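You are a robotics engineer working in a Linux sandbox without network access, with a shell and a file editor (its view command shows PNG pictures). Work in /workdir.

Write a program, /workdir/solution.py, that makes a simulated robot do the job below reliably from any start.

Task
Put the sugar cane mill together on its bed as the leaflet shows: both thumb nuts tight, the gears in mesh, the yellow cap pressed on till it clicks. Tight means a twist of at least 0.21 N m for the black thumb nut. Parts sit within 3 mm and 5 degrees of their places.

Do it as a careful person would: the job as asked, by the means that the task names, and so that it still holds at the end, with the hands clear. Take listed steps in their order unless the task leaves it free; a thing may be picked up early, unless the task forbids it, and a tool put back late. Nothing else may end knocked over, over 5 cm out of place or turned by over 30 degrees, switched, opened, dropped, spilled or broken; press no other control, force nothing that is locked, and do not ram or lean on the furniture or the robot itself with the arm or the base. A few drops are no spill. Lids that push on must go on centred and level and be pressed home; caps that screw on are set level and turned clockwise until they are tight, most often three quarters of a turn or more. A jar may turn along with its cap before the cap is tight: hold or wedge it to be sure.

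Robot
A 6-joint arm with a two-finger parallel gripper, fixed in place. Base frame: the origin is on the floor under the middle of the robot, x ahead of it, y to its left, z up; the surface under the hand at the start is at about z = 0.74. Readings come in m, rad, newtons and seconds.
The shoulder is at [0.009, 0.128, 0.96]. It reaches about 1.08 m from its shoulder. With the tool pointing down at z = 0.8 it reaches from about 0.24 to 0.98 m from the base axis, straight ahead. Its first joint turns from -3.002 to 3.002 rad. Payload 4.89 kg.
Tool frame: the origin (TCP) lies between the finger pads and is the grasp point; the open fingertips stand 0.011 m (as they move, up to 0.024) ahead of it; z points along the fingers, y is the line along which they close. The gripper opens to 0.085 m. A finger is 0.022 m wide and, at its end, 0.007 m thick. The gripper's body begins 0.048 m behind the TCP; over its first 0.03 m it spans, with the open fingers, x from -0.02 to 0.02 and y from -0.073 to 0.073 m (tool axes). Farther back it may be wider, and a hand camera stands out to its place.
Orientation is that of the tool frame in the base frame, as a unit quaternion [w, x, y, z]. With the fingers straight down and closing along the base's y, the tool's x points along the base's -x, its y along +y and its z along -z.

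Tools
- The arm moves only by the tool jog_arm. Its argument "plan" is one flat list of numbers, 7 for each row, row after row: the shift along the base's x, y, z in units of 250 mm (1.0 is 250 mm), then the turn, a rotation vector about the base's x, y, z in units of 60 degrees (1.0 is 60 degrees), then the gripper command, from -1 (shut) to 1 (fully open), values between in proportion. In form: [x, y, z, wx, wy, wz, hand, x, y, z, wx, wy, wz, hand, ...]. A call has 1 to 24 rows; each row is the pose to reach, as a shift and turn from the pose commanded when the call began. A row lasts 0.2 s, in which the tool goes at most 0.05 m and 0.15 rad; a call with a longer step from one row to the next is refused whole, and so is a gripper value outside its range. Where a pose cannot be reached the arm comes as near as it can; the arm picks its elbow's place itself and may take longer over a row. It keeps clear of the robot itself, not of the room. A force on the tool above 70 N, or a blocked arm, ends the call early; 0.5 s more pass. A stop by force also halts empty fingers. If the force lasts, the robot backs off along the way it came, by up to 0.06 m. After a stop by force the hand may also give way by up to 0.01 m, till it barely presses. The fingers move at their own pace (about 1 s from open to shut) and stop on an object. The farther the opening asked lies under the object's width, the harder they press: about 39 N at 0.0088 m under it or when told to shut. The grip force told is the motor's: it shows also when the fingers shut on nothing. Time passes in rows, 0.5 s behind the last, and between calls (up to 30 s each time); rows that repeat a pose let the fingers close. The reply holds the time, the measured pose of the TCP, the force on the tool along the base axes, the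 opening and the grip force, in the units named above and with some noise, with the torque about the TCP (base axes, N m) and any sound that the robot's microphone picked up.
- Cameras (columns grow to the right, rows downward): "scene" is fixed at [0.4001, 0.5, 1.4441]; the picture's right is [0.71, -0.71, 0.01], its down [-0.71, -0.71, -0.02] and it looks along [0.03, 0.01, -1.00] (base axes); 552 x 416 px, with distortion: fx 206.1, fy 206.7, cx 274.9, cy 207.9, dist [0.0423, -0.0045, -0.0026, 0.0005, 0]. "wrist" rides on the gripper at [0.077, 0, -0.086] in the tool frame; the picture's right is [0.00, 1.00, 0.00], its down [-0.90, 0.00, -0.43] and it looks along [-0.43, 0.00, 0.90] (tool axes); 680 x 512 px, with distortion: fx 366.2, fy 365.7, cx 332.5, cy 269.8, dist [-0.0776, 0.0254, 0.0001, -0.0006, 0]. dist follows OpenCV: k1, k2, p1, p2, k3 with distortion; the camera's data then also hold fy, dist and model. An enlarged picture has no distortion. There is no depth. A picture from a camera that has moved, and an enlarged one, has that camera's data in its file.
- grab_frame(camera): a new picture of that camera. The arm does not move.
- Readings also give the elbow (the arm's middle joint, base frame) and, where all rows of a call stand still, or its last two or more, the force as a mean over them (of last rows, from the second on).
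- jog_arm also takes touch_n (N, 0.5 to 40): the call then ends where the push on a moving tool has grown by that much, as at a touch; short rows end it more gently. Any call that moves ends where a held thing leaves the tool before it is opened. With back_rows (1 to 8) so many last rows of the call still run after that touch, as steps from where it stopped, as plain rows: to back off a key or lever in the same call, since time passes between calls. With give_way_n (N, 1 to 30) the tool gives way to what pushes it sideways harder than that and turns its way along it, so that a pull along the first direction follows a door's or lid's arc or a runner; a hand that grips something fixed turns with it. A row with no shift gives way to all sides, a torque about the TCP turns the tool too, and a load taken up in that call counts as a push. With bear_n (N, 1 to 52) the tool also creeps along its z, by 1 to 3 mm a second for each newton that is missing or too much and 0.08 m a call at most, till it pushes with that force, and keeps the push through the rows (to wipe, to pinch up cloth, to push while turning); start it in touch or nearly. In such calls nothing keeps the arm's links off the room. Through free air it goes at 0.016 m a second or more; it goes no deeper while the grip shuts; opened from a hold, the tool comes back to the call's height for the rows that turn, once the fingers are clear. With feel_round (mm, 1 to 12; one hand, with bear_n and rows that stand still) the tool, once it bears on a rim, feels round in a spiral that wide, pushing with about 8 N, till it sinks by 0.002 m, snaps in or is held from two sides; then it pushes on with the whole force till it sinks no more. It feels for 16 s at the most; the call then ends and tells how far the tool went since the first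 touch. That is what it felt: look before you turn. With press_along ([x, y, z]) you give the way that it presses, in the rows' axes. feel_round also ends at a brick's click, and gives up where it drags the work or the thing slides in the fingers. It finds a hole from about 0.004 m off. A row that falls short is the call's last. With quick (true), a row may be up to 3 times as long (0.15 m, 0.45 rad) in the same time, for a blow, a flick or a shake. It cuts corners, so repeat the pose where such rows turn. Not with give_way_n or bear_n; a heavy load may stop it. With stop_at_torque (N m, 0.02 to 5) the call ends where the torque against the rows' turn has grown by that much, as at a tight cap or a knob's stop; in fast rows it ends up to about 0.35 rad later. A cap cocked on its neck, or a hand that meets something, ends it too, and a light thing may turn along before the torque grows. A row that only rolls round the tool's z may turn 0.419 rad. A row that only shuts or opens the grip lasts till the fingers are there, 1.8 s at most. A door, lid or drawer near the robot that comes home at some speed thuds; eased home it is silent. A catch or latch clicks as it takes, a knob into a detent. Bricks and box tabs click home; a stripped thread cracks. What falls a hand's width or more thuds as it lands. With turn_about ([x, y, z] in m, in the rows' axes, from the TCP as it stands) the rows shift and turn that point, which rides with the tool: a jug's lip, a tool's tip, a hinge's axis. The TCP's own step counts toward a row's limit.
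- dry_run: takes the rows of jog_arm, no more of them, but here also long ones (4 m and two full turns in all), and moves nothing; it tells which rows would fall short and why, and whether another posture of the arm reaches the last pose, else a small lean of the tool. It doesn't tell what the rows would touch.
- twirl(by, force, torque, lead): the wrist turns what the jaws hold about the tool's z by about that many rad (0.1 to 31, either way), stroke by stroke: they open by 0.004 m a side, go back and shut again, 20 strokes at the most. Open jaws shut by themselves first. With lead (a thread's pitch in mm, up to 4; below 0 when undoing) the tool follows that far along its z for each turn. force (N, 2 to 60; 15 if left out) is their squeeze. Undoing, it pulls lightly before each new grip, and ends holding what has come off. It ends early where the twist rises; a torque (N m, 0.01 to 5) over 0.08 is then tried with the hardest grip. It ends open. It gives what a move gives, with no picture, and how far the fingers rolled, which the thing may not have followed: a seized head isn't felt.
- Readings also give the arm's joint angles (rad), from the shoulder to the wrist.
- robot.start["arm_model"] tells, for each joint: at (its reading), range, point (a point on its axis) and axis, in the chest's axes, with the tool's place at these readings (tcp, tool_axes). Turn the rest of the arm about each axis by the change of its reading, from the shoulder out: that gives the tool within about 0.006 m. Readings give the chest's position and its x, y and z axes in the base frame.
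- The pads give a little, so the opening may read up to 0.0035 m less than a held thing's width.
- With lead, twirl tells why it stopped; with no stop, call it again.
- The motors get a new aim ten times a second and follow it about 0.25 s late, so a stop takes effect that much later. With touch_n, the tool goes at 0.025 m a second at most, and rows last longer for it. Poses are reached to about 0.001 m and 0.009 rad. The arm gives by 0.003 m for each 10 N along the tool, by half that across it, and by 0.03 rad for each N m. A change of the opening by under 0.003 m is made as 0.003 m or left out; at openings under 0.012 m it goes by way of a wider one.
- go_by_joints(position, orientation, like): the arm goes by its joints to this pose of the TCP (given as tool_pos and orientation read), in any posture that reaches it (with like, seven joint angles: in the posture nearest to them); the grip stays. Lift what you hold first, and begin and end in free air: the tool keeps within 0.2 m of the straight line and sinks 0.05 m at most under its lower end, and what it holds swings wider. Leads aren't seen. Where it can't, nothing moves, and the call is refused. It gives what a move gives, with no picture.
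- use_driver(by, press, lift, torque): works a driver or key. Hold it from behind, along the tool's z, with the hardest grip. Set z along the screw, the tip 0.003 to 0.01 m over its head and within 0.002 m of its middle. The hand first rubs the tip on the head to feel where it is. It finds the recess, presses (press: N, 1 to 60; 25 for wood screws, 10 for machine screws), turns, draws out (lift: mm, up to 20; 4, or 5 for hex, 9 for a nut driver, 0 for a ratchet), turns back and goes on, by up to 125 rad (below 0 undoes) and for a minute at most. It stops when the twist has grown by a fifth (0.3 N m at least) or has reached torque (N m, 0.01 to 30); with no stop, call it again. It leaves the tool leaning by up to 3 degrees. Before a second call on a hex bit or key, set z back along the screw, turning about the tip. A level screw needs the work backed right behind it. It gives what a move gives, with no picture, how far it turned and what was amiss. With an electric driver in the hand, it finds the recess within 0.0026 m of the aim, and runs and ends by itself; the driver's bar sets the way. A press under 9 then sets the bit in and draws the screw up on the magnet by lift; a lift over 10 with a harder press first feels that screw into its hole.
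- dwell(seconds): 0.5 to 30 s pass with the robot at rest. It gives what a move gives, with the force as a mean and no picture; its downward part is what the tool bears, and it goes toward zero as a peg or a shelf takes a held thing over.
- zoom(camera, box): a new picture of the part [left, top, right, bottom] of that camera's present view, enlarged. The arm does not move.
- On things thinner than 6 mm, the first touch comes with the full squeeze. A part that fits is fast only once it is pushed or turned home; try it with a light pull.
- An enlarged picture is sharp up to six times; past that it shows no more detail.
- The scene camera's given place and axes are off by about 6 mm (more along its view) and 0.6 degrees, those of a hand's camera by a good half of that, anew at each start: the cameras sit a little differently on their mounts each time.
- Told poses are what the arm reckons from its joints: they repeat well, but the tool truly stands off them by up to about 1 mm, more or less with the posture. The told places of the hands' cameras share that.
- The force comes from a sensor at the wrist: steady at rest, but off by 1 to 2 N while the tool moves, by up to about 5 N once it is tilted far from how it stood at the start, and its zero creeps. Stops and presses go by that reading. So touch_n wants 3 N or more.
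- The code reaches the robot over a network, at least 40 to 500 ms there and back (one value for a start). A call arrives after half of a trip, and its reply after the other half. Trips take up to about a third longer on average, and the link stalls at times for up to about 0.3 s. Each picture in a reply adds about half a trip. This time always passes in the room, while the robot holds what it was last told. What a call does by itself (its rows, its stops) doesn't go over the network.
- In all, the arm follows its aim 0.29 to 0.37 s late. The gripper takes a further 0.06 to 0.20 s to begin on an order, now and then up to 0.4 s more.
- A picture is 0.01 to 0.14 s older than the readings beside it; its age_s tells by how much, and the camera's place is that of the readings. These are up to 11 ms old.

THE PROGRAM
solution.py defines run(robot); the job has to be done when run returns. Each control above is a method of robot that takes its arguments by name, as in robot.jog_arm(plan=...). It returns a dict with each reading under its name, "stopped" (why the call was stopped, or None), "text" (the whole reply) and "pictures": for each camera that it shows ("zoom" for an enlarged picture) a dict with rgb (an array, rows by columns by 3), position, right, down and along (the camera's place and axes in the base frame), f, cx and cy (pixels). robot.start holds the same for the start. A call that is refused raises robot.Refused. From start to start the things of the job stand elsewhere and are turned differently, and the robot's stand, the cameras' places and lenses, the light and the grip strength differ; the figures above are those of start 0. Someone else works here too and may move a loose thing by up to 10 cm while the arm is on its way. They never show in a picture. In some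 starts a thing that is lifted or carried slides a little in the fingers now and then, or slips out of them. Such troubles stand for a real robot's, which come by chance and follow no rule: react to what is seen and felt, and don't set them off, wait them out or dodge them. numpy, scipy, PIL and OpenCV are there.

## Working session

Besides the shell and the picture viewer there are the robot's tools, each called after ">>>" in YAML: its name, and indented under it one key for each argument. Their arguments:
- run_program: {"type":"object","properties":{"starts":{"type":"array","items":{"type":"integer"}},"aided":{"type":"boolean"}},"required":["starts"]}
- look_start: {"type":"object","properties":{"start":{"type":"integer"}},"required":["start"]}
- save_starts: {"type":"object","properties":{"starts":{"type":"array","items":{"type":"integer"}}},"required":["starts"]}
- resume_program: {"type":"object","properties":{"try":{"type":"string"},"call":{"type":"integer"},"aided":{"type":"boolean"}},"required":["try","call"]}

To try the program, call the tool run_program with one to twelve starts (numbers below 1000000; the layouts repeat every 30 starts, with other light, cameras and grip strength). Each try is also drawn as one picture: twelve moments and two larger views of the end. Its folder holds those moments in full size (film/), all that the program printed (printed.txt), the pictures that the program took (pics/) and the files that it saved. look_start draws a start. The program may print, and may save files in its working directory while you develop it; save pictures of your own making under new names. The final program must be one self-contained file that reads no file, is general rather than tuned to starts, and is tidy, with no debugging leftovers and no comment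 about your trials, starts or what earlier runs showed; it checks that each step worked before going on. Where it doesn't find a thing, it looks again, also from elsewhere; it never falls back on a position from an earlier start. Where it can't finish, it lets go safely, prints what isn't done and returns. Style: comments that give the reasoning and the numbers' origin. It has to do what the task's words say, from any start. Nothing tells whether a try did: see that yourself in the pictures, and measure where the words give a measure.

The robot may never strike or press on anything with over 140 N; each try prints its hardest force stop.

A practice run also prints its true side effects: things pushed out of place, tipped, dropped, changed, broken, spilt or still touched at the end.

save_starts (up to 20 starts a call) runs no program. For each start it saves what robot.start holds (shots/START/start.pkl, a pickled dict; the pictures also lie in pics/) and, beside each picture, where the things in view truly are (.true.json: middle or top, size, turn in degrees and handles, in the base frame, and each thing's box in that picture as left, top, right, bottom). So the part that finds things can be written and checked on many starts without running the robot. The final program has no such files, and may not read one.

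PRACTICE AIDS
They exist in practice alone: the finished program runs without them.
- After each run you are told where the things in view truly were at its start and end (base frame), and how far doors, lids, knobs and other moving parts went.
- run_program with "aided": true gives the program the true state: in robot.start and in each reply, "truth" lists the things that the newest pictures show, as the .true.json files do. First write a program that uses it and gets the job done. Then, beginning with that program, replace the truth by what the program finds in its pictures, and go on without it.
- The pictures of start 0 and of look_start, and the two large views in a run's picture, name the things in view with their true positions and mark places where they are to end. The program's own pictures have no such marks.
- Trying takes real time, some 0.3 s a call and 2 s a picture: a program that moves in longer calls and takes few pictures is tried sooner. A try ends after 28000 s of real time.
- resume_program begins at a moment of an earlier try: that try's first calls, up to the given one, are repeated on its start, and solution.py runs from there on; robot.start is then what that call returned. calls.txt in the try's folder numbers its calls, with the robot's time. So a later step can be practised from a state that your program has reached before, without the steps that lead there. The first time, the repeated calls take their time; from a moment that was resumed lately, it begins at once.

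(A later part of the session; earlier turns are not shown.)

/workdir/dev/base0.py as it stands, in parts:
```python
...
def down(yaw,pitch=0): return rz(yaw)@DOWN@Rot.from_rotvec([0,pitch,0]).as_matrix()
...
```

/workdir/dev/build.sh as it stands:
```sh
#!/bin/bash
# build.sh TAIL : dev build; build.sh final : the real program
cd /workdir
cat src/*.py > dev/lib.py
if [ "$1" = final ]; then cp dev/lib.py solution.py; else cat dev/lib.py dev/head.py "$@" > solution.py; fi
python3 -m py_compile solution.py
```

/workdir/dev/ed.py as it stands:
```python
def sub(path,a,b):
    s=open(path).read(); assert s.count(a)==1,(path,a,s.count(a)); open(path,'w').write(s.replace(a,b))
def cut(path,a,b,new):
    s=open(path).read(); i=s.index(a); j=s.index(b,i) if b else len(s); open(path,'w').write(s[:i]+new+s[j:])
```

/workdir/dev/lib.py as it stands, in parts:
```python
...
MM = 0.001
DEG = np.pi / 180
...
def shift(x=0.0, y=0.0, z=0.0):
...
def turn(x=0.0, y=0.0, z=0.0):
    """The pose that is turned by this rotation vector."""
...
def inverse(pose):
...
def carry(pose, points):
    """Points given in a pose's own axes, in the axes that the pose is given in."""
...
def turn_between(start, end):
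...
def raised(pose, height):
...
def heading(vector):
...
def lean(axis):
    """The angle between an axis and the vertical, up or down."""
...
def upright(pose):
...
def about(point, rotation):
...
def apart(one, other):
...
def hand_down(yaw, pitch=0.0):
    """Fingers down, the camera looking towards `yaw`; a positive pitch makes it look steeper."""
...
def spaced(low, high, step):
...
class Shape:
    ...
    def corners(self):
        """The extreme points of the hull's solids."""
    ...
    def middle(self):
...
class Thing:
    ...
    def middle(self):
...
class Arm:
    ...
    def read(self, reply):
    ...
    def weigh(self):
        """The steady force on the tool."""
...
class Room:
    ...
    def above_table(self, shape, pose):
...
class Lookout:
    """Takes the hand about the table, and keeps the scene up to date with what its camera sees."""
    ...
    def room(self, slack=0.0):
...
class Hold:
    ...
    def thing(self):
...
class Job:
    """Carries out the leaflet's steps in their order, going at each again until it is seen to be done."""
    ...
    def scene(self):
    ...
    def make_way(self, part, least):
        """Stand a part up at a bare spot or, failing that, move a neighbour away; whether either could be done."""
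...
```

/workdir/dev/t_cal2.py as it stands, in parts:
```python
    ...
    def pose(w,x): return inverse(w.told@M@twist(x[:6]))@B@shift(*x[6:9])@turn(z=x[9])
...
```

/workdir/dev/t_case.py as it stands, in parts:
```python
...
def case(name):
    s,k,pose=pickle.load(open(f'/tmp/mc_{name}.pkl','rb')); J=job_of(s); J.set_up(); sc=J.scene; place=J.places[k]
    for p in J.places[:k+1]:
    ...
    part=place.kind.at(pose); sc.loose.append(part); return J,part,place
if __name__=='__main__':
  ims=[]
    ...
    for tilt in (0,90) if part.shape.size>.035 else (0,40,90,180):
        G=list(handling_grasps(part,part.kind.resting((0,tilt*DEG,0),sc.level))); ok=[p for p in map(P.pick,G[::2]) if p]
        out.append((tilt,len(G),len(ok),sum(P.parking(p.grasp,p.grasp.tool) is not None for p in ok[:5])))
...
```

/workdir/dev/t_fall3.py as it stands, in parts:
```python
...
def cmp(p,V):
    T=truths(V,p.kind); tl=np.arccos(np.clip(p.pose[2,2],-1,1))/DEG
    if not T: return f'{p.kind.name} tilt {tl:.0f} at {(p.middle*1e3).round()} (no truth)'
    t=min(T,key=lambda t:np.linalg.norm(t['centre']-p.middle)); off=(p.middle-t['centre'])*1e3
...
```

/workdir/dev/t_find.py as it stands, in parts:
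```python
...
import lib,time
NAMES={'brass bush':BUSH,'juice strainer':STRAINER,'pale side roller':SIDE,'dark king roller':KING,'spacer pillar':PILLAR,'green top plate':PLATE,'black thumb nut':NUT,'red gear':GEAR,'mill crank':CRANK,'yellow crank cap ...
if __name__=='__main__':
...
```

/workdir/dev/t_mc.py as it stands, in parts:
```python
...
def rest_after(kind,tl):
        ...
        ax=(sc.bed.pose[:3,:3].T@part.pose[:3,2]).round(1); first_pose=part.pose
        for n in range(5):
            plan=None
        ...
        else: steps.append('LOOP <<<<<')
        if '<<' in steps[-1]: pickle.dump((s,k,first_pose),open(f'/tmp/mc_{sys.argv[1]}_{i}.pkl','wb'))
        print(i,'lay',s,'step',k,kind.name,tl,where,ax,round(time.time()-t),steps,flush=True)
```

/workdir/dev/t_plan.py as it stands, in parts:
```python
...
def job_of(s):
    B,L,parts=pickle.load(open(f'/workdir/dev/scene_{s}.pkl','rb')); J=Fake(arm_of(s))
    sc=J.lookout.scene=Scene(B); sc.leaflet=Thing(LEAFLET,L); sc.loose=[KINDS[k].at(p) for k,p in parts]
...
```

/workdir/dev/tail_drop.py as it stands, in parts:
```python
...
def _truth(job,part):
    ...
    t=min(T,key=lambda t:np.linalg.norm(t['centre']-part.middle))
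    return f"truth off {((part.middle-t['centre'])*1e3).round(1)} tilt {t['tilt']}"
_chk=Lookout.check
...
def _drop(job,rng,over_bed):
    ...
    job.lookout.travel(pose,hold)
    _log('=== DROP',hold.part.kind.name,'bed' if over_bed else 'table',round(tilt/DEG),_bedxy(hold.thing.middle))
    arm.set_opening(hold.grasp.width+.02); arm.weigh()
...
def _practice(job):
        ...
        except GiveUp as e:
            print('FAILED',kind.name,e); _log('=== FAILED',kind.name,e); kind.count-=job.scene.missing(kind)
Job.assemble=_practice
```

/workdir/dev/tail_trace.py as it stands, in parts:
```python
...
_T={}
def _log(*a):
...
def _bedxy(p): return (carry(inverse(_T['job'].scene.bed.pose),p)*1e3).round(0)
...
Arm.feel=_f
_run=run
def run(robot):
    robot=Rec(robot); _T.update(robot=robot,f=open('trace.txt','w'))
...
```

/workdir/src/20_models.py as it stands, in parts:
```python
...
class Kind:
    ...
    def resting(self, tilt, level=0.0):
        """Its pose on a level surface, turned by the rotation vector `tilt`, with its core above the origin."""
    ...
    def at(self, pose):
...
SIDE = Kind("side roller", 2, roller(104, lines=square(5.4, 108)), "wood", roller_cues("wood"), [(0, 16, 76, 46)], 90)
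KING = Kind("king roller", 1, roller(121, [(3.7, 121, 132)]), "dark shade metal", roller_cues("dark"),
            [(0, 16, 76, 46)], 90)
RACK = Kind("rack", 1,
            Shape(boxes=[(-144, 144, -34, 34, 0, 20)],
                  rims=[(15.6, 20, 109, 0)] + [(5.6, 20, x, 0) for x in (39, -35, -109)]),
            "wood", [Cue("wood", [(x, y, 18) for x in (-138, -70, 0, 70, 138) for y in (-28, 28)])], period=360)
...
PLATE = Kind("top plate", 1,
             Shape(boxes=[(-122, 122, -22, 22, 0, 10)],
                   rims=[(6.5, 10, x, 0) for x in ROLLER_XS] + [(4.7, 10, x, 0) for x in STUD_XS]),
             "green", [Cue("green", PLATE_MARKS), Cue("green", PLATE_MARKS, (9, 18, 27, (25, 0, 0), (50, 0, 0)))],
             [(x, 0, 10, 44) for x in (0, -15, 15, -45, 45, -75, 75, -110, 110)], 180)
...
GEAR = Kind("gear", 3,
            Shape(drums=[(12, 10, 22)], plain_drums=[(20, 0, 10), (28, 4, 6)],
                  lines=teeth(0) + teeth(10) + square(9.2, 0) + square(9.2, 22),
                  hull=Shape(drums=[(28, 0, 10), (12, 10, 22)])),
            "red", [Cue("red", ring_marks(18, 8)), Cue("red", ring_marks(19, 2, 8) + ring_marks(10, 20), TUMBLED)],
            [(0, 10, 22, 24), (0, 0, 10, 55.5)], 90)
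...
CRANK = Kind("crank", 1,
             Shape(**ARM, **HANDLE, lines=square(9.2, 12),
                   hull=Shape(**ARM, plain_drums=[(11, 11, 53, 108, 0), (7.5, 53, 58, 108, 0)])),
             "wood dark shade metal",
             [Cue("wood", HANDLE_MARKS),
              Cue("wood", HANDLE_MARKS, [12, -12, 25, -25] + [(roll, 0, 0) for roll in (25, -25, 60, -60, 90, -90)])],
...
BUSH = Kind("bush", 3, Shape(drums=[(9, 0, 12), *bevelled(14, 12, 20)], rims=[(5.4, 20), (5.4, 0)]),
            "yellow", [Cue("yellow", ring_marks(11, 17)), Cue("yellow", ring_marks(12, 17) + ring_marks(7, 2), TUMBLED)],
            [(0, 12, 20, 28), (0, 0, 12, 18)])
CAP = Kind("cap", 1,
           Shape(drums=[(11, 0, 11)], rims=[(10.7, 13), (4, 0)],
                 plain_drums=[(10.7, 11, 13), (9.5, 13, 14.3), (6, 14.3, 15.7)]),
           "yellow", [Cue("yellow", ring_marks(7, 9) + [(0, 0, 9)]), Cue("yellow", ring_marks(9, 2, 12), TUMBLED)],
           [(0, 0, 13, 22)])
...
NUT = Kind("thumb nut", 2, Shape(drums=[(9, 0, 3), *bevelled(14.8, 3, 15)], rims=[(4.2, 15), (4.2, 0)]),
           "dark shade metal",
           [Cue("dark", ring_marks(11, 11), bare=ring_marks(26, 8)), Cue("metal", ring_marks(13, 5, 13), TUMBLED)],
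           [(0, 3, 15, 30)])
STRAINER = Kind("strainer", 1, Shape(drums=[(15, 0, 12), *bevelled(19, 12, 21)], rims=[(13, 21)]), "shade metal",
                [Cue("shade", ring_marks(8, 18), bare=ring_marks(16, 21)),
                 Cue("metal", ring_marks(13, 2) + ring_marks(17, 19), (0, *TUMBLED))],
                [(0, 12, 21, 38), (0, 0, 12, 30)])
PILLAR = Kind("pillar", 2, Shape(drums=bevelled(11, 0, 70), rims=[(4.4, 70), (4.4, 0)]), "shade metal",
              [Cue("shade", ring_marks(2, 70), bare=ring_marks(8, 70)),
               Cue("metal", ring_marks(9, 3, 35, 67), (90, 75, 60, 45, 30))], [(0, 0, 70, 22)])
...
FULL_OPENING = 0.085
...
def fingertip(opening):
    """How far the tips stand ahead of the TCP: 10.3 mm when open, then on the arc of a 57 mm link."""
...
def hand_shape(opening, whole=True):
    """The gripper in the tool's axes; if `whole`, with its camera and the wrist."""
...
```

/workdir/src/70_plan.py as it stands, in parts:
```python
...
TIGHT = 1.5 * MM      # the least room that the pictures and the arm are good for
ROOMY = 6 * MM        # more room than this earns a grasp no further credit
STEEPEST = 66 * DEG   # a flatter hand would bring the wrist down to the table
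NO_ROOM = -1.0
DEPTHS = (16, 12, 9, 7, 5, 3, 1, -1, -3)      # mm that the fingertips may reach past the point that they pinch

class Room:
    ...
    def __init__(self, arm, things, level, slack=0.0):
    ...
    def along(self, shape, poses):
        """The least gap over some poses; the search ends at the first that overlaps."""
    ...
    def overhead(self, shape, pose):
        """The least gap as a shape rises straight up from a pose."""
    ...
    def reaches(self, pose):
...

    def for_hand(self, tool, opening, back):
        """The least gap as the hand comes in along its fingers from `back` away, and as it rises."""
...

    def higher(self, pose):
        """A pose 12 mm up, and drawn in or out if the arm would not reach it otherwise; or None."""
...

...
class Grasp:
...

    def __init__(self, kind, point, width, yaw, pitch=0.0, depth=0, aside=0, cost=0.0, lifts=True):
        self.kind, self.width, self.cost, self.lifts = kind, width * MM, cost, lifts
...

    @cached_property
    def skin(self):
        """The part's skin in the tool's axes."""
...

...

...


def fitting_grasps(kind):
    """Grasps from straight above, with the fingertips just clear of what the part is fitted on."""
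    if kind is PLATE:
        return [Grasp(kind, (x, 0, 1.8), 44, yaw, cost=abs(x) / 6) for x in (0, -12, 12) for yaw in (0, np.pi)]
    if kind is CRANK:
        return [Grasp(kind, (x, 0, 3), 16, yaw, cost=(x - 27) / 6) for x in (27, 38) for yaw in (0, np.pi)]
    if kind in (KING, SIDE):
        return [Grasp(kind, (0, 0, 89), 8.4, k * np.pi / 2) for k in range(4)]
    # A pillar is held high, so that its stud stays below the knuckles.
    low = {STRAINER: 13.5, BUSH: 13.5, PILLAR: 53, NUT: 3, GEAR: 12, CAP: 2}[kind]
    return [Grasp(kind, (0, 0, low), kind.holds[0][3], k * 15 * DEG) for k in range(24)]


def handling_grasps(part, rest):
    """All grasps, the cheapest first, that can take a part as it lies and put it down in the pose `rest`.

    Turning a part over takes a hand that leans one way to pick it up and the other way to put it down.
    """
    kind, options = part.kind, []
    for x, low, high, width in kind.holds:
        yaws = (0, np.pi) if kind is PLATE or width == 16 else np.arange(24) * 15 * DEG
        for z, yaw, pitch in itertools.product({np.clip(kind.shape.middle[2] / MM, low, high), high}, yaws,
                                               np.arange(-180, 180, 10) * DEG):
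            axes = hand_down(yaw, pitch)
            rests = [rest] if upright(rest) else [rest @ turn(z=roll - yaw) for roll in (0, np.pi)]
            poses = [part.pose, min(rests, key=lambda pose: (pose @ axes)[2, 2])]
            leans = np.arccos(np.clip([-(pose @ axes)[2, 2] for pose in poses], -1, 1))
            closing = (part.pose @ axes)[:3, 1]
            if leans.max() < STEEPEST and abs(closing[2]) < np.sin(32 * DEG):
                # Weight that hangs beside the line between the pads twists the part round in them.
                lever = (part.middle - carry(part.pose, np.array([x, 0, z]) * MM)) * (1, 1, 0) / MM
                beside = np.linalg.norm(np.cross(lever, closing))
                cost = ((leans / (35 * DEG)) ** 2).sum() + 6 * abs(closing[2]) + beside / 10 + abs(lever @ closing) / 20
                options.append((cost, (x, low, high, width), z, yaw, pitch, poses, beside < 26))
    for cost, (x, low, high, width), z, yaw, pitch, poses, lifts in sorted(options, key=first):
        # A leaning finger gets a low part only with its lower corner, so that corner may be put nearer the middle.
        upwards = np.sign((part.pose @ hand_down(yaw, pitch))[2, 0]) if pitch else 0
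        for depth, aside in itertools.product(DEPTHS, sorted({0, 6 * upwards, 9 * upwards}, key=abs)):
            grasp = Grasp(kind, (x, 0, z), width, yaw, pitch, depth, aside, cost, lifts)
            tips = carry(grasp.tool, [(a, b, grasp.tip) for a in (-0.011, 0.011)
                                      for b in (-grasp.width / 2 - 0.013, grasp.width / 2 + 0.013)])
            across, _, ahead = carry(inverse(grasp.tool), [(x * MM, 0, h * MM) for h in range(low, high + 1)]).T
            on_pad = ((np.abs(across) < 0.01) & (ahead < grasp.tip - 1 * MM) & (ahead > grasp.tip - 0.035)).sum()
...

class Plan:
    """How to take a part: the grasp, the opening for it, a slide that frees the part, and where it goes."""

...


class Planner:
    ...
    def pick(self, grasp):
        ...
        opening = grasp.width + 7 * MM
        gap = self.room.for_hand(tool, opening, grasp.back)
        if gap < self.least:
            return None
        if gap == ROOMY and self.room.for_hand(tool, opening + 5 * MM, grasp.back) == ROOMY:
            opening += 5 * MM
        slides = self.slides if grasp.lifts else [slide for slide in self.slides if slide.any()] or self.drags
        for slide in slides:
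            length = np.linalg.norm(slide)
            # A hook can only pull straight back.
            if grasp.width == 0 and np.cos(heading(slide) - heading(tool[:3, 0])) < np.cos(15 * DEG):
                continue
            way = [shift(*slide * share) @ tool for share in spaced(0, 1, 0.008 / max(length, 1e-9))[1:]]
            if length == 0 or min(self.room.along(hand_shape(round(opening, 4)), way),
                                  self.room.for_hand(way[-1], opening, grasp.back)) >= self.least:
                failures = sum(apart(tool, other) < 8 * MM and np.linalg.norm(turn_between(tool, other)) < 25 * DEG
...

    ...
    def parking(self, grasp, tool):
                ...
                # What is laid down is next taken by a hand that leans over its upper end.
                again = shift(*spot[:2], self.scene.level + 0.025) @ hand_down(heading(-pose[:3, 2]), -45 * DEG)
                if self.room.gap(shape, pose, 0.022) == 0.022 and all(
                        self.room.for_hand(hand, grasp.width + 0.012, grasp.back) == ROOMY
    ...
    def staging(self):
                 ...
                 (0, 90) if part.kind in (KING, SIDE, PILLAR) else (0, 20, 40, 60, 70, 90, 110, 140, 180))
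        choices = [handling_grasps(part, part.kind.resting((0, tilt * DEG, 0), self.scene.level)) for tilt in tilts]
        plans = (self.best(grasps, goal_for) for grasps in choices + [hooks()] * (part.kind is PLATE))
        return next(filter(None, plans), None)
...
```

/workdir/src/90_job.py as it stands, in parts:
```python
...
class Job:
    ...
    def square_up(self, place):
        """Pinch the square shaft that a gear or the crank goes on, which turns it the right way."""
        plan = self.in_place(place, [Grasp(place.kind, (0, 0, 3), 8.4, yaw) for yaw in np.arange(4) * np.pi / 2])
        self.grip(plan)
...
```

View /tmp/a.png

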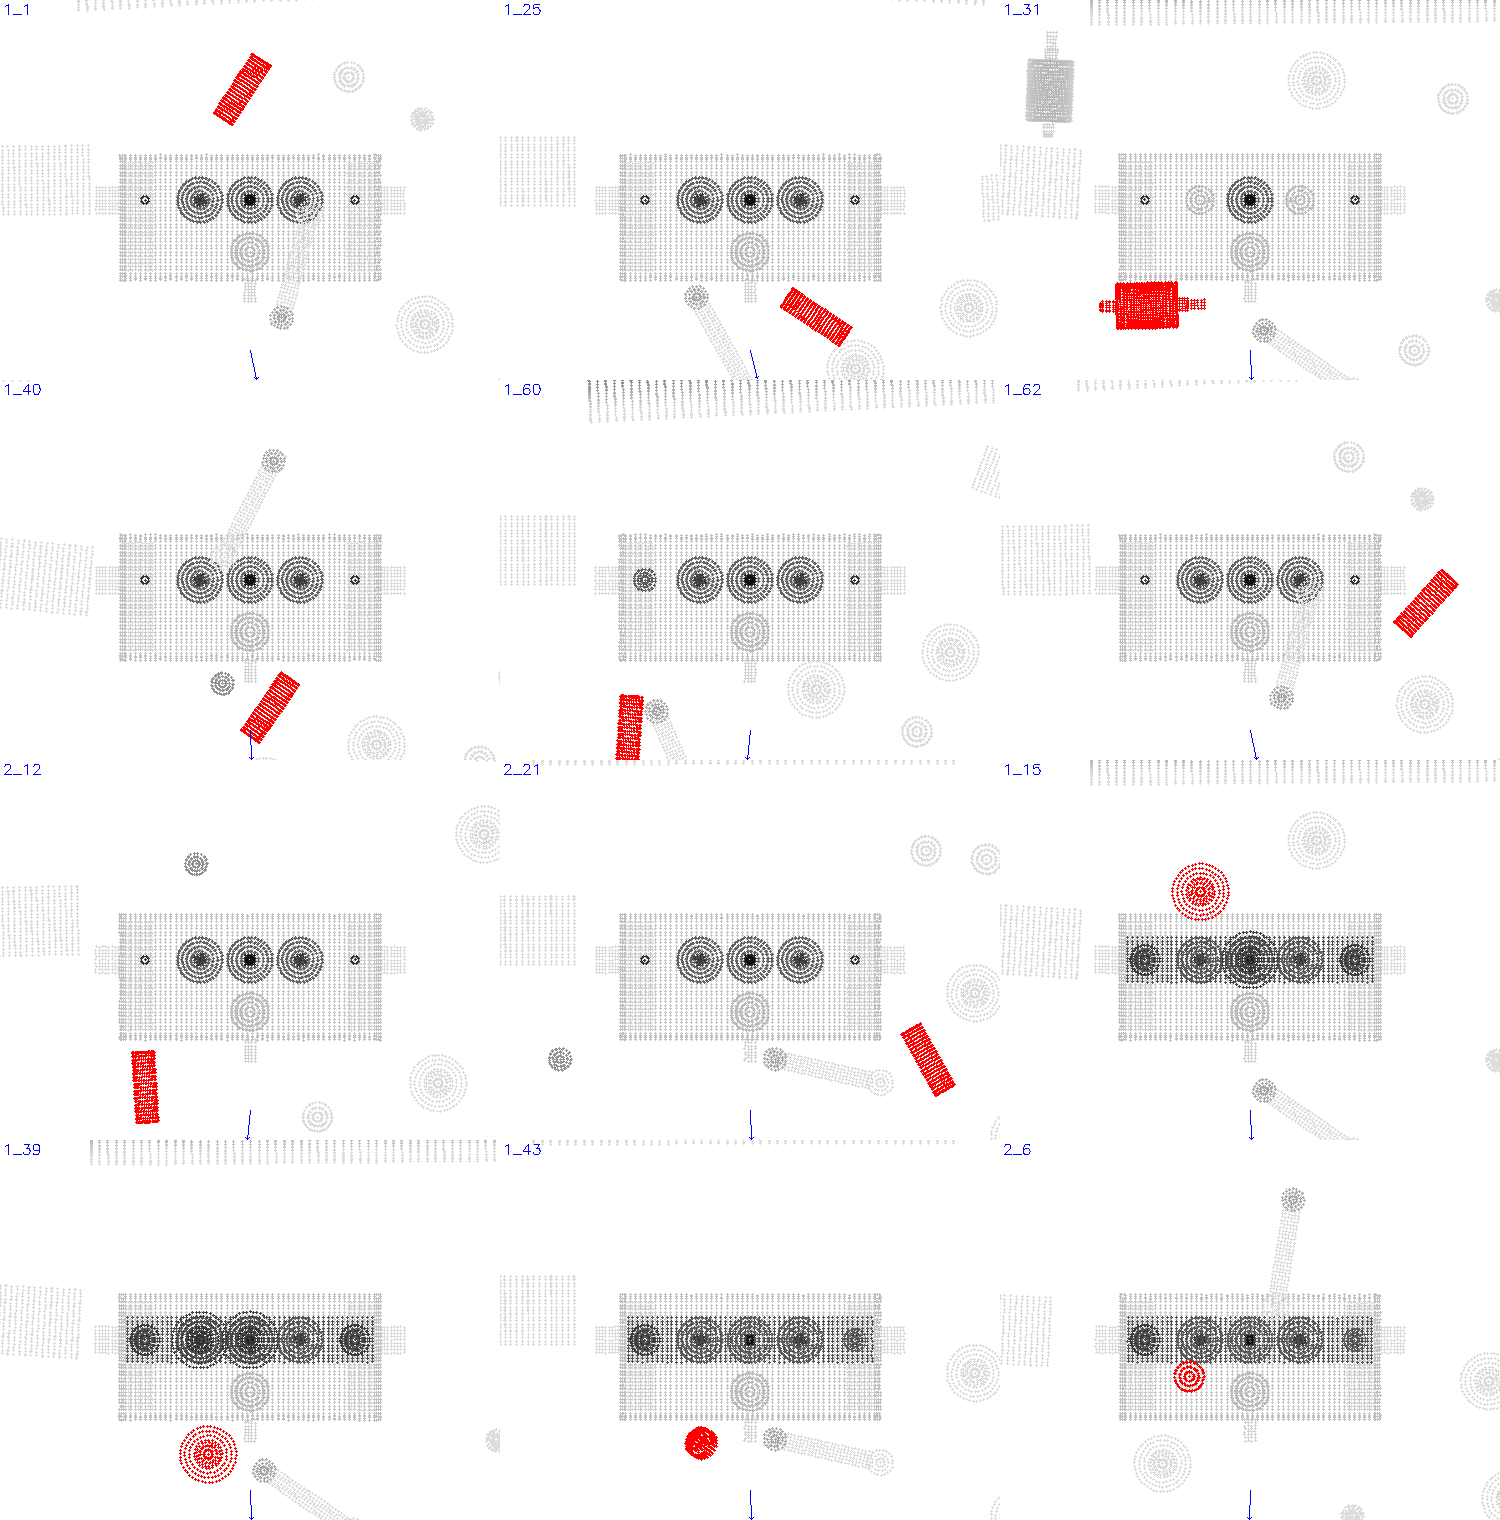

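```bash
cd /workdir; cat > /tmp/e.py <<'E'
import sys; sys.path.insert(0,'/workdir/dev')
from ed import *
p='src/70_plan.py'
sub(p,'''                again = shift(*spot[:2], self.scene.level + 0.025) @ hand_down(heading(-pose[:3, 2]), -45 * DEG)
''','''                again = shift(*spot[:2], self.scene.level + 0.035) @ hand_down(heading(-pose[:3, 2]), -45 * DEG)
''')
cut(p,'''    def for_hand(self''','''    def higher(''','''    def for_hand(self, tool, opening, back, enters=True, rises=True):
        """The least gap at a pose, as the hand comes in along its fingers from `back` away, and as it rises."""
        hand, hover = hand_shape(round(opening, 4)), tool @ shift(z=-back)
        heights = carry(tool, hand.corners)[:, 2] - self.level
        # Only the fingers' ends may come near the table.
        if heights.min() < 1 * MM or heights[hand.corners[:, 2] < -0.025].min() < 8 * MM:
            return NO_ROOM
        gap, leans = self.gap(hand, tool), lean(tool[:3, 2]) > 3 * DEG
        if gap < 0 or not (self.reaches(tool) and self.reaches(raised(hover, 0.03))):
            return NO_ROOM
        if rises or not leans:
            gap = min(gap, self.overhead(hand, tool))
        if enters and leans and gap > 0:
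            way_in = (tool @ shift(z=-depth) for depth in spaced(0, back, 0.015)[1:])
            gap = min(gap, self.along(hand, way_in), self.overhead(hand, hover))
        return gap

''')
sub(p,'''        gap = self.room.for_hand(tool, opening, grasp.back)
        if gap < self.least:
            return None
        if gap == ROOMY and self.room.for_hand(tool, opening + 5 * MM, grasp.back) == ROOMY:
            opening += 5 * MM
        slides = self.slides if grasp.lifts else [slide for slide in self.slides if slide.any()] or self.drags
''','''        slides = self.slides if grasp.lifts else [slide for slide in self.slides if slide.any()] or self.drags
        gap = self.room.for_hand(tool, opening, grasp.back, rises=not slides[0].any()) if slides else NO_ROOM
        if gap < self.least:
            return None
        if gap == ROOMY and self.room.for_hand(tool, opening + 5 * MM, grasp.back) == ROOMY:
            opening += 5 * MM
''')
sub(p,'''self.room.for_hand(way[-1], opening, grasp.back)) >= self.least:''','''self.room.for_hand(way[-1], opening, grasp.back, not grasp.lifts)) >= self.least:''')
sub(p,'''def handling_grasps(part, rest):
    """All grasps, the cheapest first, that can take a part as it lies and put it down in the pose `rest`.
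''','''def handling_grasps(part, rest, depths=DEPTHS):
    """All grasps, the cheapest first, that can take a part as it lies and put it down in the pose `rest`.
''')
sub(p,'''itertools.product(DEPTHS, sorted(''','''itertools.product(depths, sorted(''')
sub(p,'''        choices = [handling_grasps(part, part.kind.resting((0, tilt * DEG, 0), self.scene.level)) for tilt in tilts]
''','''        # A deep grasp is the safest; a shallow one needs less room.
        choices = [handling_grasps(part, part.kind.resting((0, tilt * DEG, 0), self.scene.level), depths)
                   for depths in (DEPTHS, DEPTHS[::-1]) for tilt in tilts]
''')
p='dev/t_mc.py'
cut(p,'''        for n in range(5):''','''        if '<<' in steps''','''        steps=recover(J,part,place)
''')
sub(p,'''if __name__''','''def recover(J,part,place):
    sc=J.scene; steps=[]
    for n in range(6):
        plan=None
        for least in (TIGHT,.2*MM):
            if Planner(J.arm,sc,part,least).fitting(place): return steps+['FIT']
            J.plan=None; J.take=lambda p:setattr(J,'plan',p); J.put_down=lambda g:None; J.let_go=lambda *a:None; n0=list(sc.loose)
            J.make_way(part,least); sc.loose=n0; plan=J.plan
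            if plan: break
        if not plan: return steps+['NONE <<<<<']
        kind=plan.part.kind; sc.loose.remove(plan.part); to=np.arccos(np.clip(plan.goal[2,2],-1,1))/DEG
        steps.append(f"{'' if plan.part is part else kind.name+' '}{'' if plan.grasp.lifts else 'drag '}w{plan.grasp.width*1e3:.0f} {to:.0f}"+'!'*(least<TIGHT))
        new=kind.at(shift(*kind.at(plan.goal).middle[:2])@turn(z=heading(plan.goal[:3,2]))@kind.resting((0,rest_after(kind,to)*DEG,0),sc.level) if plan.grasp.lifts else plan.goal); sc.loose.append(new)
        if plan.part is part: part=new
    return steps+['LOOP <<<<<']
if __name__''')
E
python3 /tmp/e.py && dev/build.sh dev/tail_trace.py; cd dev; cat > t_redo.py <<'E'
from t_case import *
for name in sys.argv[1:]:
    J,part,place=case(name); t=time.time(); r=recover(J,part,place); print(name,part.kind.name,round(time.time()-t),r,flush=True)
E
export OMP_NUM_THREADS=1; mkdir -p mc; cp /tmp/mc_*.pkl mc/; sed -i 's#/tmp/mc_#/workdir/dev/mc/mc_#' t_mc.py t_case.py; A=$(ls mc | sed 's/mc_//;s/.pkl//'); (timeout 560 python3 -u t_redo.py $(echo "$A" | awk 'NR%2') > /tmp/o1 2>&1 & timeout 560 python3 -u t_redo.py $(echo "$A" | awk '!(NR%2)') > /tmp/o2 2>&1; wait); cat /tmp/o1 /tmp/o2
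```

```text
1_1 pillar 1 ['w22 90', 'w22 0', 'FIT']
1_25 pillar 1 ['w22 90', 'w22 0', 'FIT']
1_30 cap 26 ['NONE <<<<<']
1_32 pillar 1 ['w22 90', 'w22 0', 'FIT']
1_4 thumb nut 47 ['NONE <<<<<']
1_43 thumb nut 37 ['crank w16 0', 'w30 0!', 'FIT']
1_52 pillar 3 ['thumb nut w30 0', 'w22 90', 'w22 0', 'FIT']
1_56 pillar 3 ['gear w24 0', 'w22 90', 'w22 0', 'FIT']
1_61 gear 21 ['w56 90', 'w56 40', 'FIT']
1_63 pillar 1 ['w22 90', 'w22 0', 'FIT']
2_1 gear 17 ['w56 70', 'FIT']
2_21 pillar 1 ['w22 90', 'w22 0', 'FIT']
2_26 gear 46 ['NONE <<<<<']
2_40 bush 52 ['thumb nut w30 0', 'NONE <<<<<']
2_45 pillar 2 ['w22 0', 'FIT']
2_7 pillar 4 ['NONE <<<<<']
1_15 gear 20 ['w24 0', 'FIT']
1_28 pillar 1 ['w22 90', 'w22 0', 'FIT']
1_31 side roller 7 ['NONE <<<<<']
1_39 gear 19 ['w56 90', 'w56 40', 'FIT']
1_40 pillar 1 ['w22 90', 'w22 0', 'FIT']
1_51 pillar 1 ['w22 90', 'w22 0', 'FIT']
1_54 pillar 1 ['w22 90', 'w22 0', 'FIT']
1_60 pillar 2 ['w22 90', 'w22 0', 'FIT']
1_62 pillar 1 ['w22 90', 'w22 0', 'FIT']
1_65 pillar 11 ['crank w22 0', 'NONE <<<<<']
2_12 pillar 1 ['w22 90', 'w22 0', 'FIT']
2_22 thumb nut 31 ['w30 110!', 'w30 0', 'FIT']
2_39 pillar 1 ['w22 90', 'w22 0', 'FIT']
2_41 pillar 1 ['w22 90', 'w22 0', 'FIT']
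2_6 thumb nut 5 ['w30 0', 'FIT']
```

```bash
cd /workdir/dev; timeout 500 python3 -u t_case.py 1_30 1_4 2_26 2_40 2_7 1_65
```

```text
1_30 cap r 0.7 over -1.8 slides 6 [(0, 0, 0, 0), (40, 40, 0, 0), (90, 60, 0, 0), (180, 0, 0, 0)]
1_4 thumb nut r 0.76 over -5.6 slides 8 [(0, 164, 0, 0), (40, 212, 0, 0), (90, 112, 0, 0), (180, 0, 0, 0)]
2_26 gear r 0.69 over 3.6 slides 1 [(0, 0, 0, 0), (40, 24, 0, 0), (90, 82, 0, 0), (180, 98, 0, 0)]
2_40 bush r 0.82 over 1.6 slides 1 [(0, 76, 0, 0), (40, 124, 0, 0), (90, 124, 0, 0), (180, 0, 0, 0)]
2_7 pillar r 0.69 over 2.1 slides 1 [(0, 16, 0, 0), (90, 58, 0, 0)]
1_65 pillar r 0.87 over 6.0 slides 1 [(0, 16, 0, 0), (90, 58, 0, 0)]
```

View /tmp/a.png

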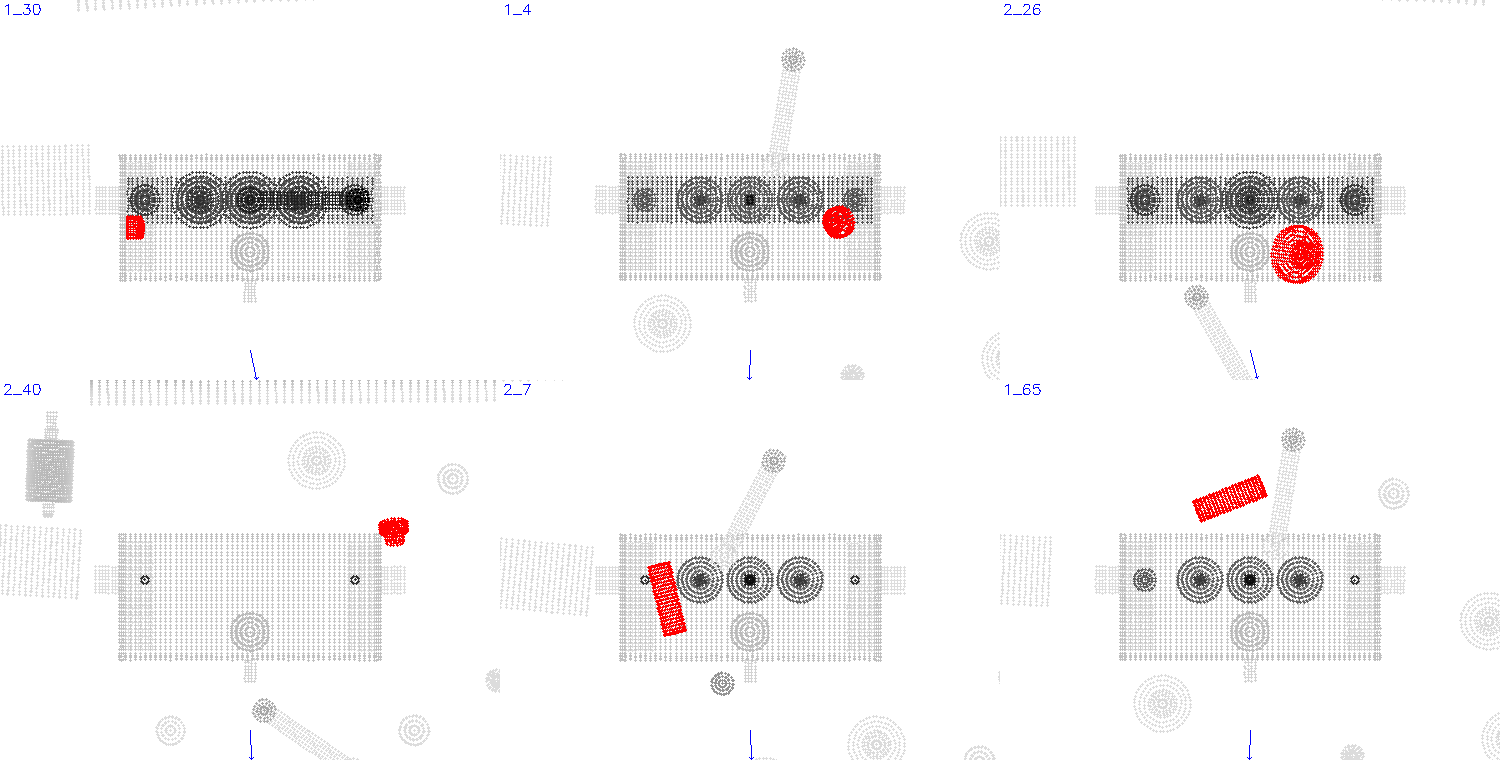

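```bash
cd /workdir; cat > /tmp/e.py <<'E'
import sys; sys.path.insert(0,'/workdir/dev')
from ed import *
p='src/70_plan.py'
sub(p,'''DEPTHS = (16, 12, 9, 7, 5, 3, 1, -1, -3)      # mm''','''DEPTHS = (16, 12, 9, 7, 5, 3, 1, -1, -3, -9)      # mm''')
cut(p,'''    def __init__(self, kind, point, width, yaw''','''    @cached_property
    def skin''','''    def __init__(self, kind, point, width, axes, depth=0, aside=0, cost=0.0, lifts=True):
        self.kind, self.width, self.cost, self.lifts = kind, width * MM, cost, lifts
        self.tip = fingertip(self.width)
        self.rest = np.eye(4)       # how the part is to be put down
        self.tool = shift(*np.multiply(point, MM)) @ axes @ shift(aside * MM, 0, depth * MM - self.tip)

''')
cut(p,'''    if kind is PLATE:
        return [Grasp''','''class Plan:''','''    if kind is PLATE:
        return [Grasp(kind, (x, 0, 1.8), 44, hand_down(yaw), cost=abs(x) / 6) for x in (0, -12, 12) for yaw in (0, np.pi)]
    if kind is CRANK:
        return [Grasp(kind, (x, 0, 3), 16, hand_down(yaw), cost=(x - 27) / 6) for x in (27, 38) for yaw in (0, np.pi)]
    if kind in (KING, SIDE):
        return [Grasp(kind, (0, 0, 89), 8.4, hand_down(k * np.pi / 2)) for k in range(4)]
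    # A pillar is held high, so that its stud stays below the knuckles.
    low = {STRAINER: 13.5, BUSH: 13.5, PILLAR: 53, NUT: 3, GEAR: 12, CAP: 2}[kind]
    return [Grasp(kind, (0, 0, low), kind.holds[0][3], hand_down(k * 15 * DEG)) for k in range(24)]


def pinches(kind):
    """Every pinch of a part: its point, its width, the hand's axes and a line, in millimetre steps, along its faces."""
    yaws = np.arange(24) * 15 * DEG
    for x, low, high, width in kind.holds:
        line = np.array([(x, 0, z) for z in range(low, high + 1)])
        heights = {high, *np.clip(kind.shape.middle[2] / MM + np.array([0, -18, 18]) * (high - low > 40), low, high)}
        for z, yaw, pitch in itertools.product(heights, (0, np.pi) if kind is PLATE or width == 16 else yaws,
                                               np.arange(-180, 180, 10) * DEG):
            yield np.array([x, 0, z]), width, hand_down(yaw, pitch), line
    # A round part on its side can also be taken by its two ends.
    _, low, high, width = kind.holds[0]
    if kind not in (KING, SIDE):
        low, high = 0, kind.shape.corners[:, 2].max() / MM
    for yaw in yaws if kind not in (PLATE, CRANK) else ():
        point, axes = np.array([0, 0, (low + high) / 2]), hand_down(yaw, np.pi / 2) @ turn(z=np.pi / 2)
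        yield point, high - low, axes, point + np.arange(-width / 2, width / 2)[:, None] * axes[:3, 2]


def handling_grasps(part, rest, depths):
    """All grasps, the cheapest first, that can take a part as it lies and put it down in the pose `rest`.

    Turning a part over takes a hand that leans one way to pick it up and the other way to put it down.
    """
    kind, options = part.kind, []
    for point, width, axes, line in pinches(kind):
        closing = part.pose[:3, :3] @ axes[:3, 1]
        if part.pose[2, :3] @ axes[:3, 2] > -np.cos(STEEPEST) or abs(closing[2]) > np.sin(32 * DEG):
            continue
        # A part that is laid down is rolled about its axis so that the hand comes from above.
        poses = [part.pose, rest if upright(rest) else rest @ turn(z=-heading(axes[:3, 2] + 1e-6 * axes[:3, 0]))]
        leans = np.arccos(np.clip([-pose[2, :3] @ axes[:3, 2] for pose in poses], -1, 1))
        if leans.max() < STEEPEST:
            # Weight that hangs beside the line between the pads twists the part round in them.
            lever = (part.middle - carry(part.pose, point * MM)) * (1, 1, 0) / MM
            beside = np.linalg.norm(np.cross(lever, closing))
            cost = ((leans / (35 * DEG)) ** 2).sum() + 6 * abs(closing[2]) + beside / 10 + abs(lever @ closing) / 20
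            options.append((cost + 2 * abs(axes[2, 1]), point, width, axes, line, poses, beside < 26))
    for cost, point, width, axes, line, poses, lifts in sorted(options, key=first):
        # A leaning finger gets a low part only with its lower corner, so that corner may be put nearer the middle.
        upwards = np.sign(np.round(part.pose[2, :3] @ axes[:3, 0], 1))
        for depth, aside in itertools.product(depths, sorted({0, 6 * upwards, 9 * upwards}, key=abs)):
            grasp = Grasp(kind, point, width, axes, depth, aside, cost, lifts)
            tips = carry(grasp.tool, [(a, b, grasp.tip) for a in (-0.011, 0.011)
                                      for b in (-grasp.width / 2 - 0.013, grasp.width / 2 + 0.013)])
            across, _, ahead = carry(inverse(grasp.tool), line * MM).T
            on_pad = ((np.abs(across) < 0.01) & (ahead < grasp.tip - 1 * MM) & (ahead > grasp.tip - 0.035)).sum()
            if on_pad >= min(0.4 * len(line), 10) and all(
                    carry(pose, tips)[:, 2].min() > carry(pose, kind.shape.corners)[:, 2].min() + 2 * MM
                    for pose in poses) and not grasp.fouls():
                grasp.rest = poses[1]
                yield grasp
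                break


def hooks():
    """Ways to set the shut fingers' lower corner behind the plate, to draw it in when it lies too far off to pinch."""
    for pitch, side in itertools.product(np.array([10, 20, 30, 40]) * DEG, (1, -1)):
        point = (0, side * (26 + 8 * np.tan(pitch)), 2.5)
        yield Grasp(PLATE, point, 0, hand_down(side * np.pi / 2, -pitch), aside=-11, cost=pitch / (10 * DEG), lifts=False)


''')
sub('src/90_job.py','''[Grasp(place.kind, (0, 0, 3), 8.4, yaw) for yaw in np.arange(4) * np.pi / 2]''','''[Grasp(place.kind, (0, 0, 3), 8.4, hand_down(k * np.pi / 2)) for k in range(4)]''')
E
python3 /tmp/e.py && dev/build.sh dev/tail_trace.py; cd dev; sed -i 's/sc.level))); ok=/sc.level),DEPTHS)); ok=/' t_case.py t_state.py; python3 - <<'E'
from util import *
# the roll that brings the hand from above
for yaw,pitch in ((1,.7),(1,-.7),(2,2.2),(0.5,0),(.5,np.pi)):
    axes=hand_down(yaw,pitch)
    for t in (40,90,140):
        rest=turn(y=t*DEG); old=min([rest@turn(z=r-yaw) for r in (0,np.pi)],key=lambda p:(p@axes)[2,2]); new=rest@turn(z=-heading(axes[:3,2]+1e-6*axes[:3,0]))
        print(round((old@axes)[2,2],2),round((new@axes)[2,2],2),round((new@axes)[2,1],2),end=' | ')
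    print()
E
export OMP_NUM_THREADS=1; (timeout 560 python3 -u t_redo.py 1_30 1_4 2_26 1_1 2_6 1_61 > /tmp/o1 2>&1 & timeout 560 python3 -u t_redo.py 2_40 2_7 1_65 1_31 1_15 2_22 > /tmp/o2 2>&1; wait); cat /tmp/o1 /tmp/o2
```

```text
-1.0 -1.0 0.0 | -0.64 -0.64 0.0 | 0.17 0.17 0.0 | 
-1.0 -1.0 0.0 | -0.64 -0.64 0.0 | 0.17 0.17 -0.0 | 
-0.07 -0.07 0.0 | -0.81 -0.81 0.0 | -0.97 -0.97 -0.0 | 
-0.77 -0.77 0.0 | -0.0 -0.0 0.0 | 0.77 0.77 0.0 | 
0.77 0.77 -0.0 | -0.0 0.0 -0.0 | -0.77 -0.77 -0.0 | 
1_30 cap 4 ['w16 60', 'w22 20', 'FIT']
1_4 thumb nut 51 ['NONE <<<<<']
2_26 gear 48 ['NONE <<<<<']
1_1 pillar 1 ['w22 90', 'w22 0', 'FIT']
2_6 thumb nut 7 ['w30 0', 'FIT']
1_61 gear 30 ['w56 90', 'w56 40', 'FIT']
2_40 bush 6 ['w20 60', 'w28 0', 'FIT']
2_7 pillar 2 ['w70 90', 'w22 0', 'FIT']
1_65 pillar 2 ['w22 90', 'w22 0', 'FIT']
1_31 side roller 2 ['w60 90', 'w46 0', 'FIT']
1_15 gear 22 ['w24 0', 'FIT']
2_22 thumb nut 39 ['w30 110!', 'w30 0', 'FIT']
```

```bash
cd /workdir; cat > dev/tail_slip.py <<'E'
# ---- whole job with parts let go on the way ----
NAMES={'brass bush':BUSH,'juice strainer':STRAINER,'pale side roller':SIDE,'dark king roller':KING,'spacer pillar':PILLAR,'green top plate':PLATE,'black thumb nut':NUT,'red gear':GEAR,'mill crank':CRANK,'yellow crank cap':CAP,'roller rack':RACK}
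CHANCES=_CHANCES_
def _truth(job,part):
    T=[t for t in job.robot.last.get('truth') or [] if NAMES.get(t['name']) is part.kind]
    if not T: return 'no truth'
    t=min(T,key=lambda t:np.linalg.norm(t['centre']-part.middle))
    return f"truth off {((part.middle-t['centre'])*1e3).round(1)} tilt {t['tilt']}"
_chk=Lookout.check
def _chk2(self,part,fallen=False):
    r=_chk(self,part,fallen)
    if fallen or not upright(part.pose): _log('        ',_truth(_T['job'],part))
    return r
Lookout.check=_chk2
_S=dict(rng=None,dropped=set())
_travel=Lookout.travel
def _tr(self,end,hold=None):
    job=_T['job']; step=sum(p.done for p in job.places); arm=self.arm
    if hold is None or step in _S['dropped'] or job.robot.time>_LIMIT_: return _travel(self,end,hold)
    rng=_S['rng']=_S['rng'] or np.random.RandomState(int(job.scene.bed.pose[0,3]*1e4)+_SEED_); _S['dropped'].add(step)
    if rng.rand()>CHANCES.get(hold.part.kind,0): return _travel(self,end,hold)
    def follow(poses,**o):
        del arm.follow
        k=rng.randint(min(3,len(poses)-2),len(poses)-1); a=max(k-4,0); arm.follow(poses[:a+1]); rows=(poses[a+1:k+2]+[poses[min(k+1,len(poses)-1)]]*2)
        b=rng.uniform(0,6.28); tip=rng.uniform(0,20)*DEG*np.array([np.cos(b),np.sin(b),0]); room=self.room()
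        tipped=[about(carry(p@hold.pose,hold.part.shape.middle),tip*min(1,(i+1)/6))@p for i,p in enumerate(rows)]
        wide=hand_shape(round(min(.085,hold.grasp.width+.014),3))
        if all(room.gap(wide,p)==ROOMY and room.gap(hold.part.shape,p@hold.pose)>.003 and room.above_table(hold.part.shape,p@hold.pose)>.003 and room.reaches(p) for p in tipped) and all(apart(p,q)<.048 and np.linalg.norm(turn_between(p,q))<.145 for p,q in zip([poses[a]]+tipped,tipped)): rows=tipped
        steps=np.array([np.r_[p[:3,3]-poses[a][:3,3],turn_between(poses[a],p)] for p in rows])/np.repeat([0.25,60*DEG],3)
        g=np.full(len(rows),arm.grip); arm.grip=float(min(1,2*(hold.grasp.width+.014)/FULL_OPENING-1)); g[max(0,len(rows)-6):]=arm.grip
        arm.read(arm.robot.jog_arm(plan=np.c_[steps,g].ravel().tolist())); arm.weigh()
        _log('=== DROP',hold.part.kind.name,_bedxy(hold.thing.middle),'tipped' if rows is tipped else ''); print('DROP',hold.part.kind.name,_bedxy(hold.thing.middle))
        return 'let go on purpose'
    arm.follow=follow
    try: return _travel(self,end,hold)
    finally: arm.__dict__.pop('follow',None)
Lookout.travel=_tr
_persist=Job.persist
def _pe(self,name,go):
    try: _persist(self,name,go)
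    except GiveUp as e:
        place=next((p for p in self.places if not p.done),None)
        if place is None or place.kind.name!=name or place.kind not in (STRAINER,NUT,CAP,GEAR) or place.mouth>.04: raise
        print('FAILED',e); _log('=== FAILED',name); place.done=True
        for p in [p for p in self.scene.loose if p.kind is place.kind and not upright(p.pose)][:1]: p.kind=RACK
        place.kind.count-=1
Job.persist=_pe
MOST_GOES=8
E
cat > dev/mkslip.sh <<'E'
#!/bin/bash
# mkslip.sh LIMIT SEED CHANCES
cd /workdir; sed "s/_LIMIT_/$1/; s/_SEED_/$2/; s/_CHANCES_/$3/" dev/tail_slip.py > /tmp/tail_slip.py; dev/build.sh dev/tail_trace.py /tmp/tail_slip.py
E
chmod +x dev/mkslip.sh
sed -i 's/print(.DROP.,hold.part.kind.name,_bedxy(hold.thing.middle))/pass/' dev/tail_slip.py
python3 - <<'E'
import sys; sys.path.insert(0,'/workdir/dev')
from ed import *
# keep the run replies short: setbacks go to the trace only
sub('/workdir/dev/tail_trace.py','''_run=run
''','''_print=print
def print(*a,**k):
    if k or not _T or str(a[0]).split()[0] in ('Giving','Not','The','time','Traceback','FAILED','RECOVERED'): _print(*a,**k)
    else: _log('  PRINT',*a)
_run=run
''')
E
dev/mkslip.sh 2600 1 "{STRAINER:.2,BUSH:.15,KING:.3,SIDE:.3,PILLAR:.3,PLATE:.4,NUT:.5,GEAR:.5,CRANK:.7,CAP:.7}"; cd dev; export OMP_NUM_THREADS=1; (timeout 500 python3 -u t_find.py 9 > /tmp/o1 2>&1 & timeout 500 python3 -u t_plan.py 5 16 19 > /tmp/o2 2>&1; wait); cat /tmp/o1 /tmp/o2 | cut -c1-200
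```

```text
== start 9 2.8 66.0 missing [] doubt ['pillar 0.69', 'side roller 0.58'] True
  side roller  0.58 tilt 90 yaw 42 [-1.64  0.92 -0.73] 90 133.0
== start 5
    stage king roller worth 4.5 lean 30->30 w 46 slide 0 lying [99, 138, 42]
    stage king roller worth 2.7 lean 40->50 w 46 slide 0 [63, 96, 84]
    stage side roller worth 5.8 lean 10->10 w 46 slide 0 [73, 100, 76]
    stage top plate worth 3.4 lean 40->40 w 44 slide 0 [134, 102, 210, 150, 42]
    stage gear worth 5.8 lean 10->10 w 24 slide 0 [61, 52]
   total 49 routing 39
== start 16
    stage strainer worth 3.1 lean 40->40 w 38 slide 0 [80, 59, 47]
    stage king roller worth 4.1 lean 18->10 w 46 slide 0 lying [82, 110, 50]
    stage king roller worth 2.7 lean 50->40 w 46 slide 0 [50, 97, 85]
    stage side roller worth 5.6 lean 9->10 w 46 slide 0 lying [74, 67, 79, 43]
    stage side roller worth 2.7 lean 50->40 w 46 slide 0 [50, 71]
    fit top plate worth 5.4 lean 0->0 w 44 slide 25 [48, 39, 171, 210, 198]
   total 57 routing 37
== start 19
    stage crank worth 2.2 lean 0->0 w 22 slide 105 [86, 77, 53]
    stage side roller worth 5.8 lean 11->10 w 46 slide 0 lying [65, 67, 79, 55, 43]
    stage side roller worth 2.7 lean 50->40 w 46 slide 0 [50, 71]
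    stage side roller worth 5.3 lean 20->20 w 46 slide 0 [177, 96]
    stage pillar worth 5.8 lean 10->10 w 22 slide 0 [126, 105, 93]
    stage pillar worth 5.3 lean 20->20 w 22 slide 0 [94, 73, 61]
   total 54 routing 28
```

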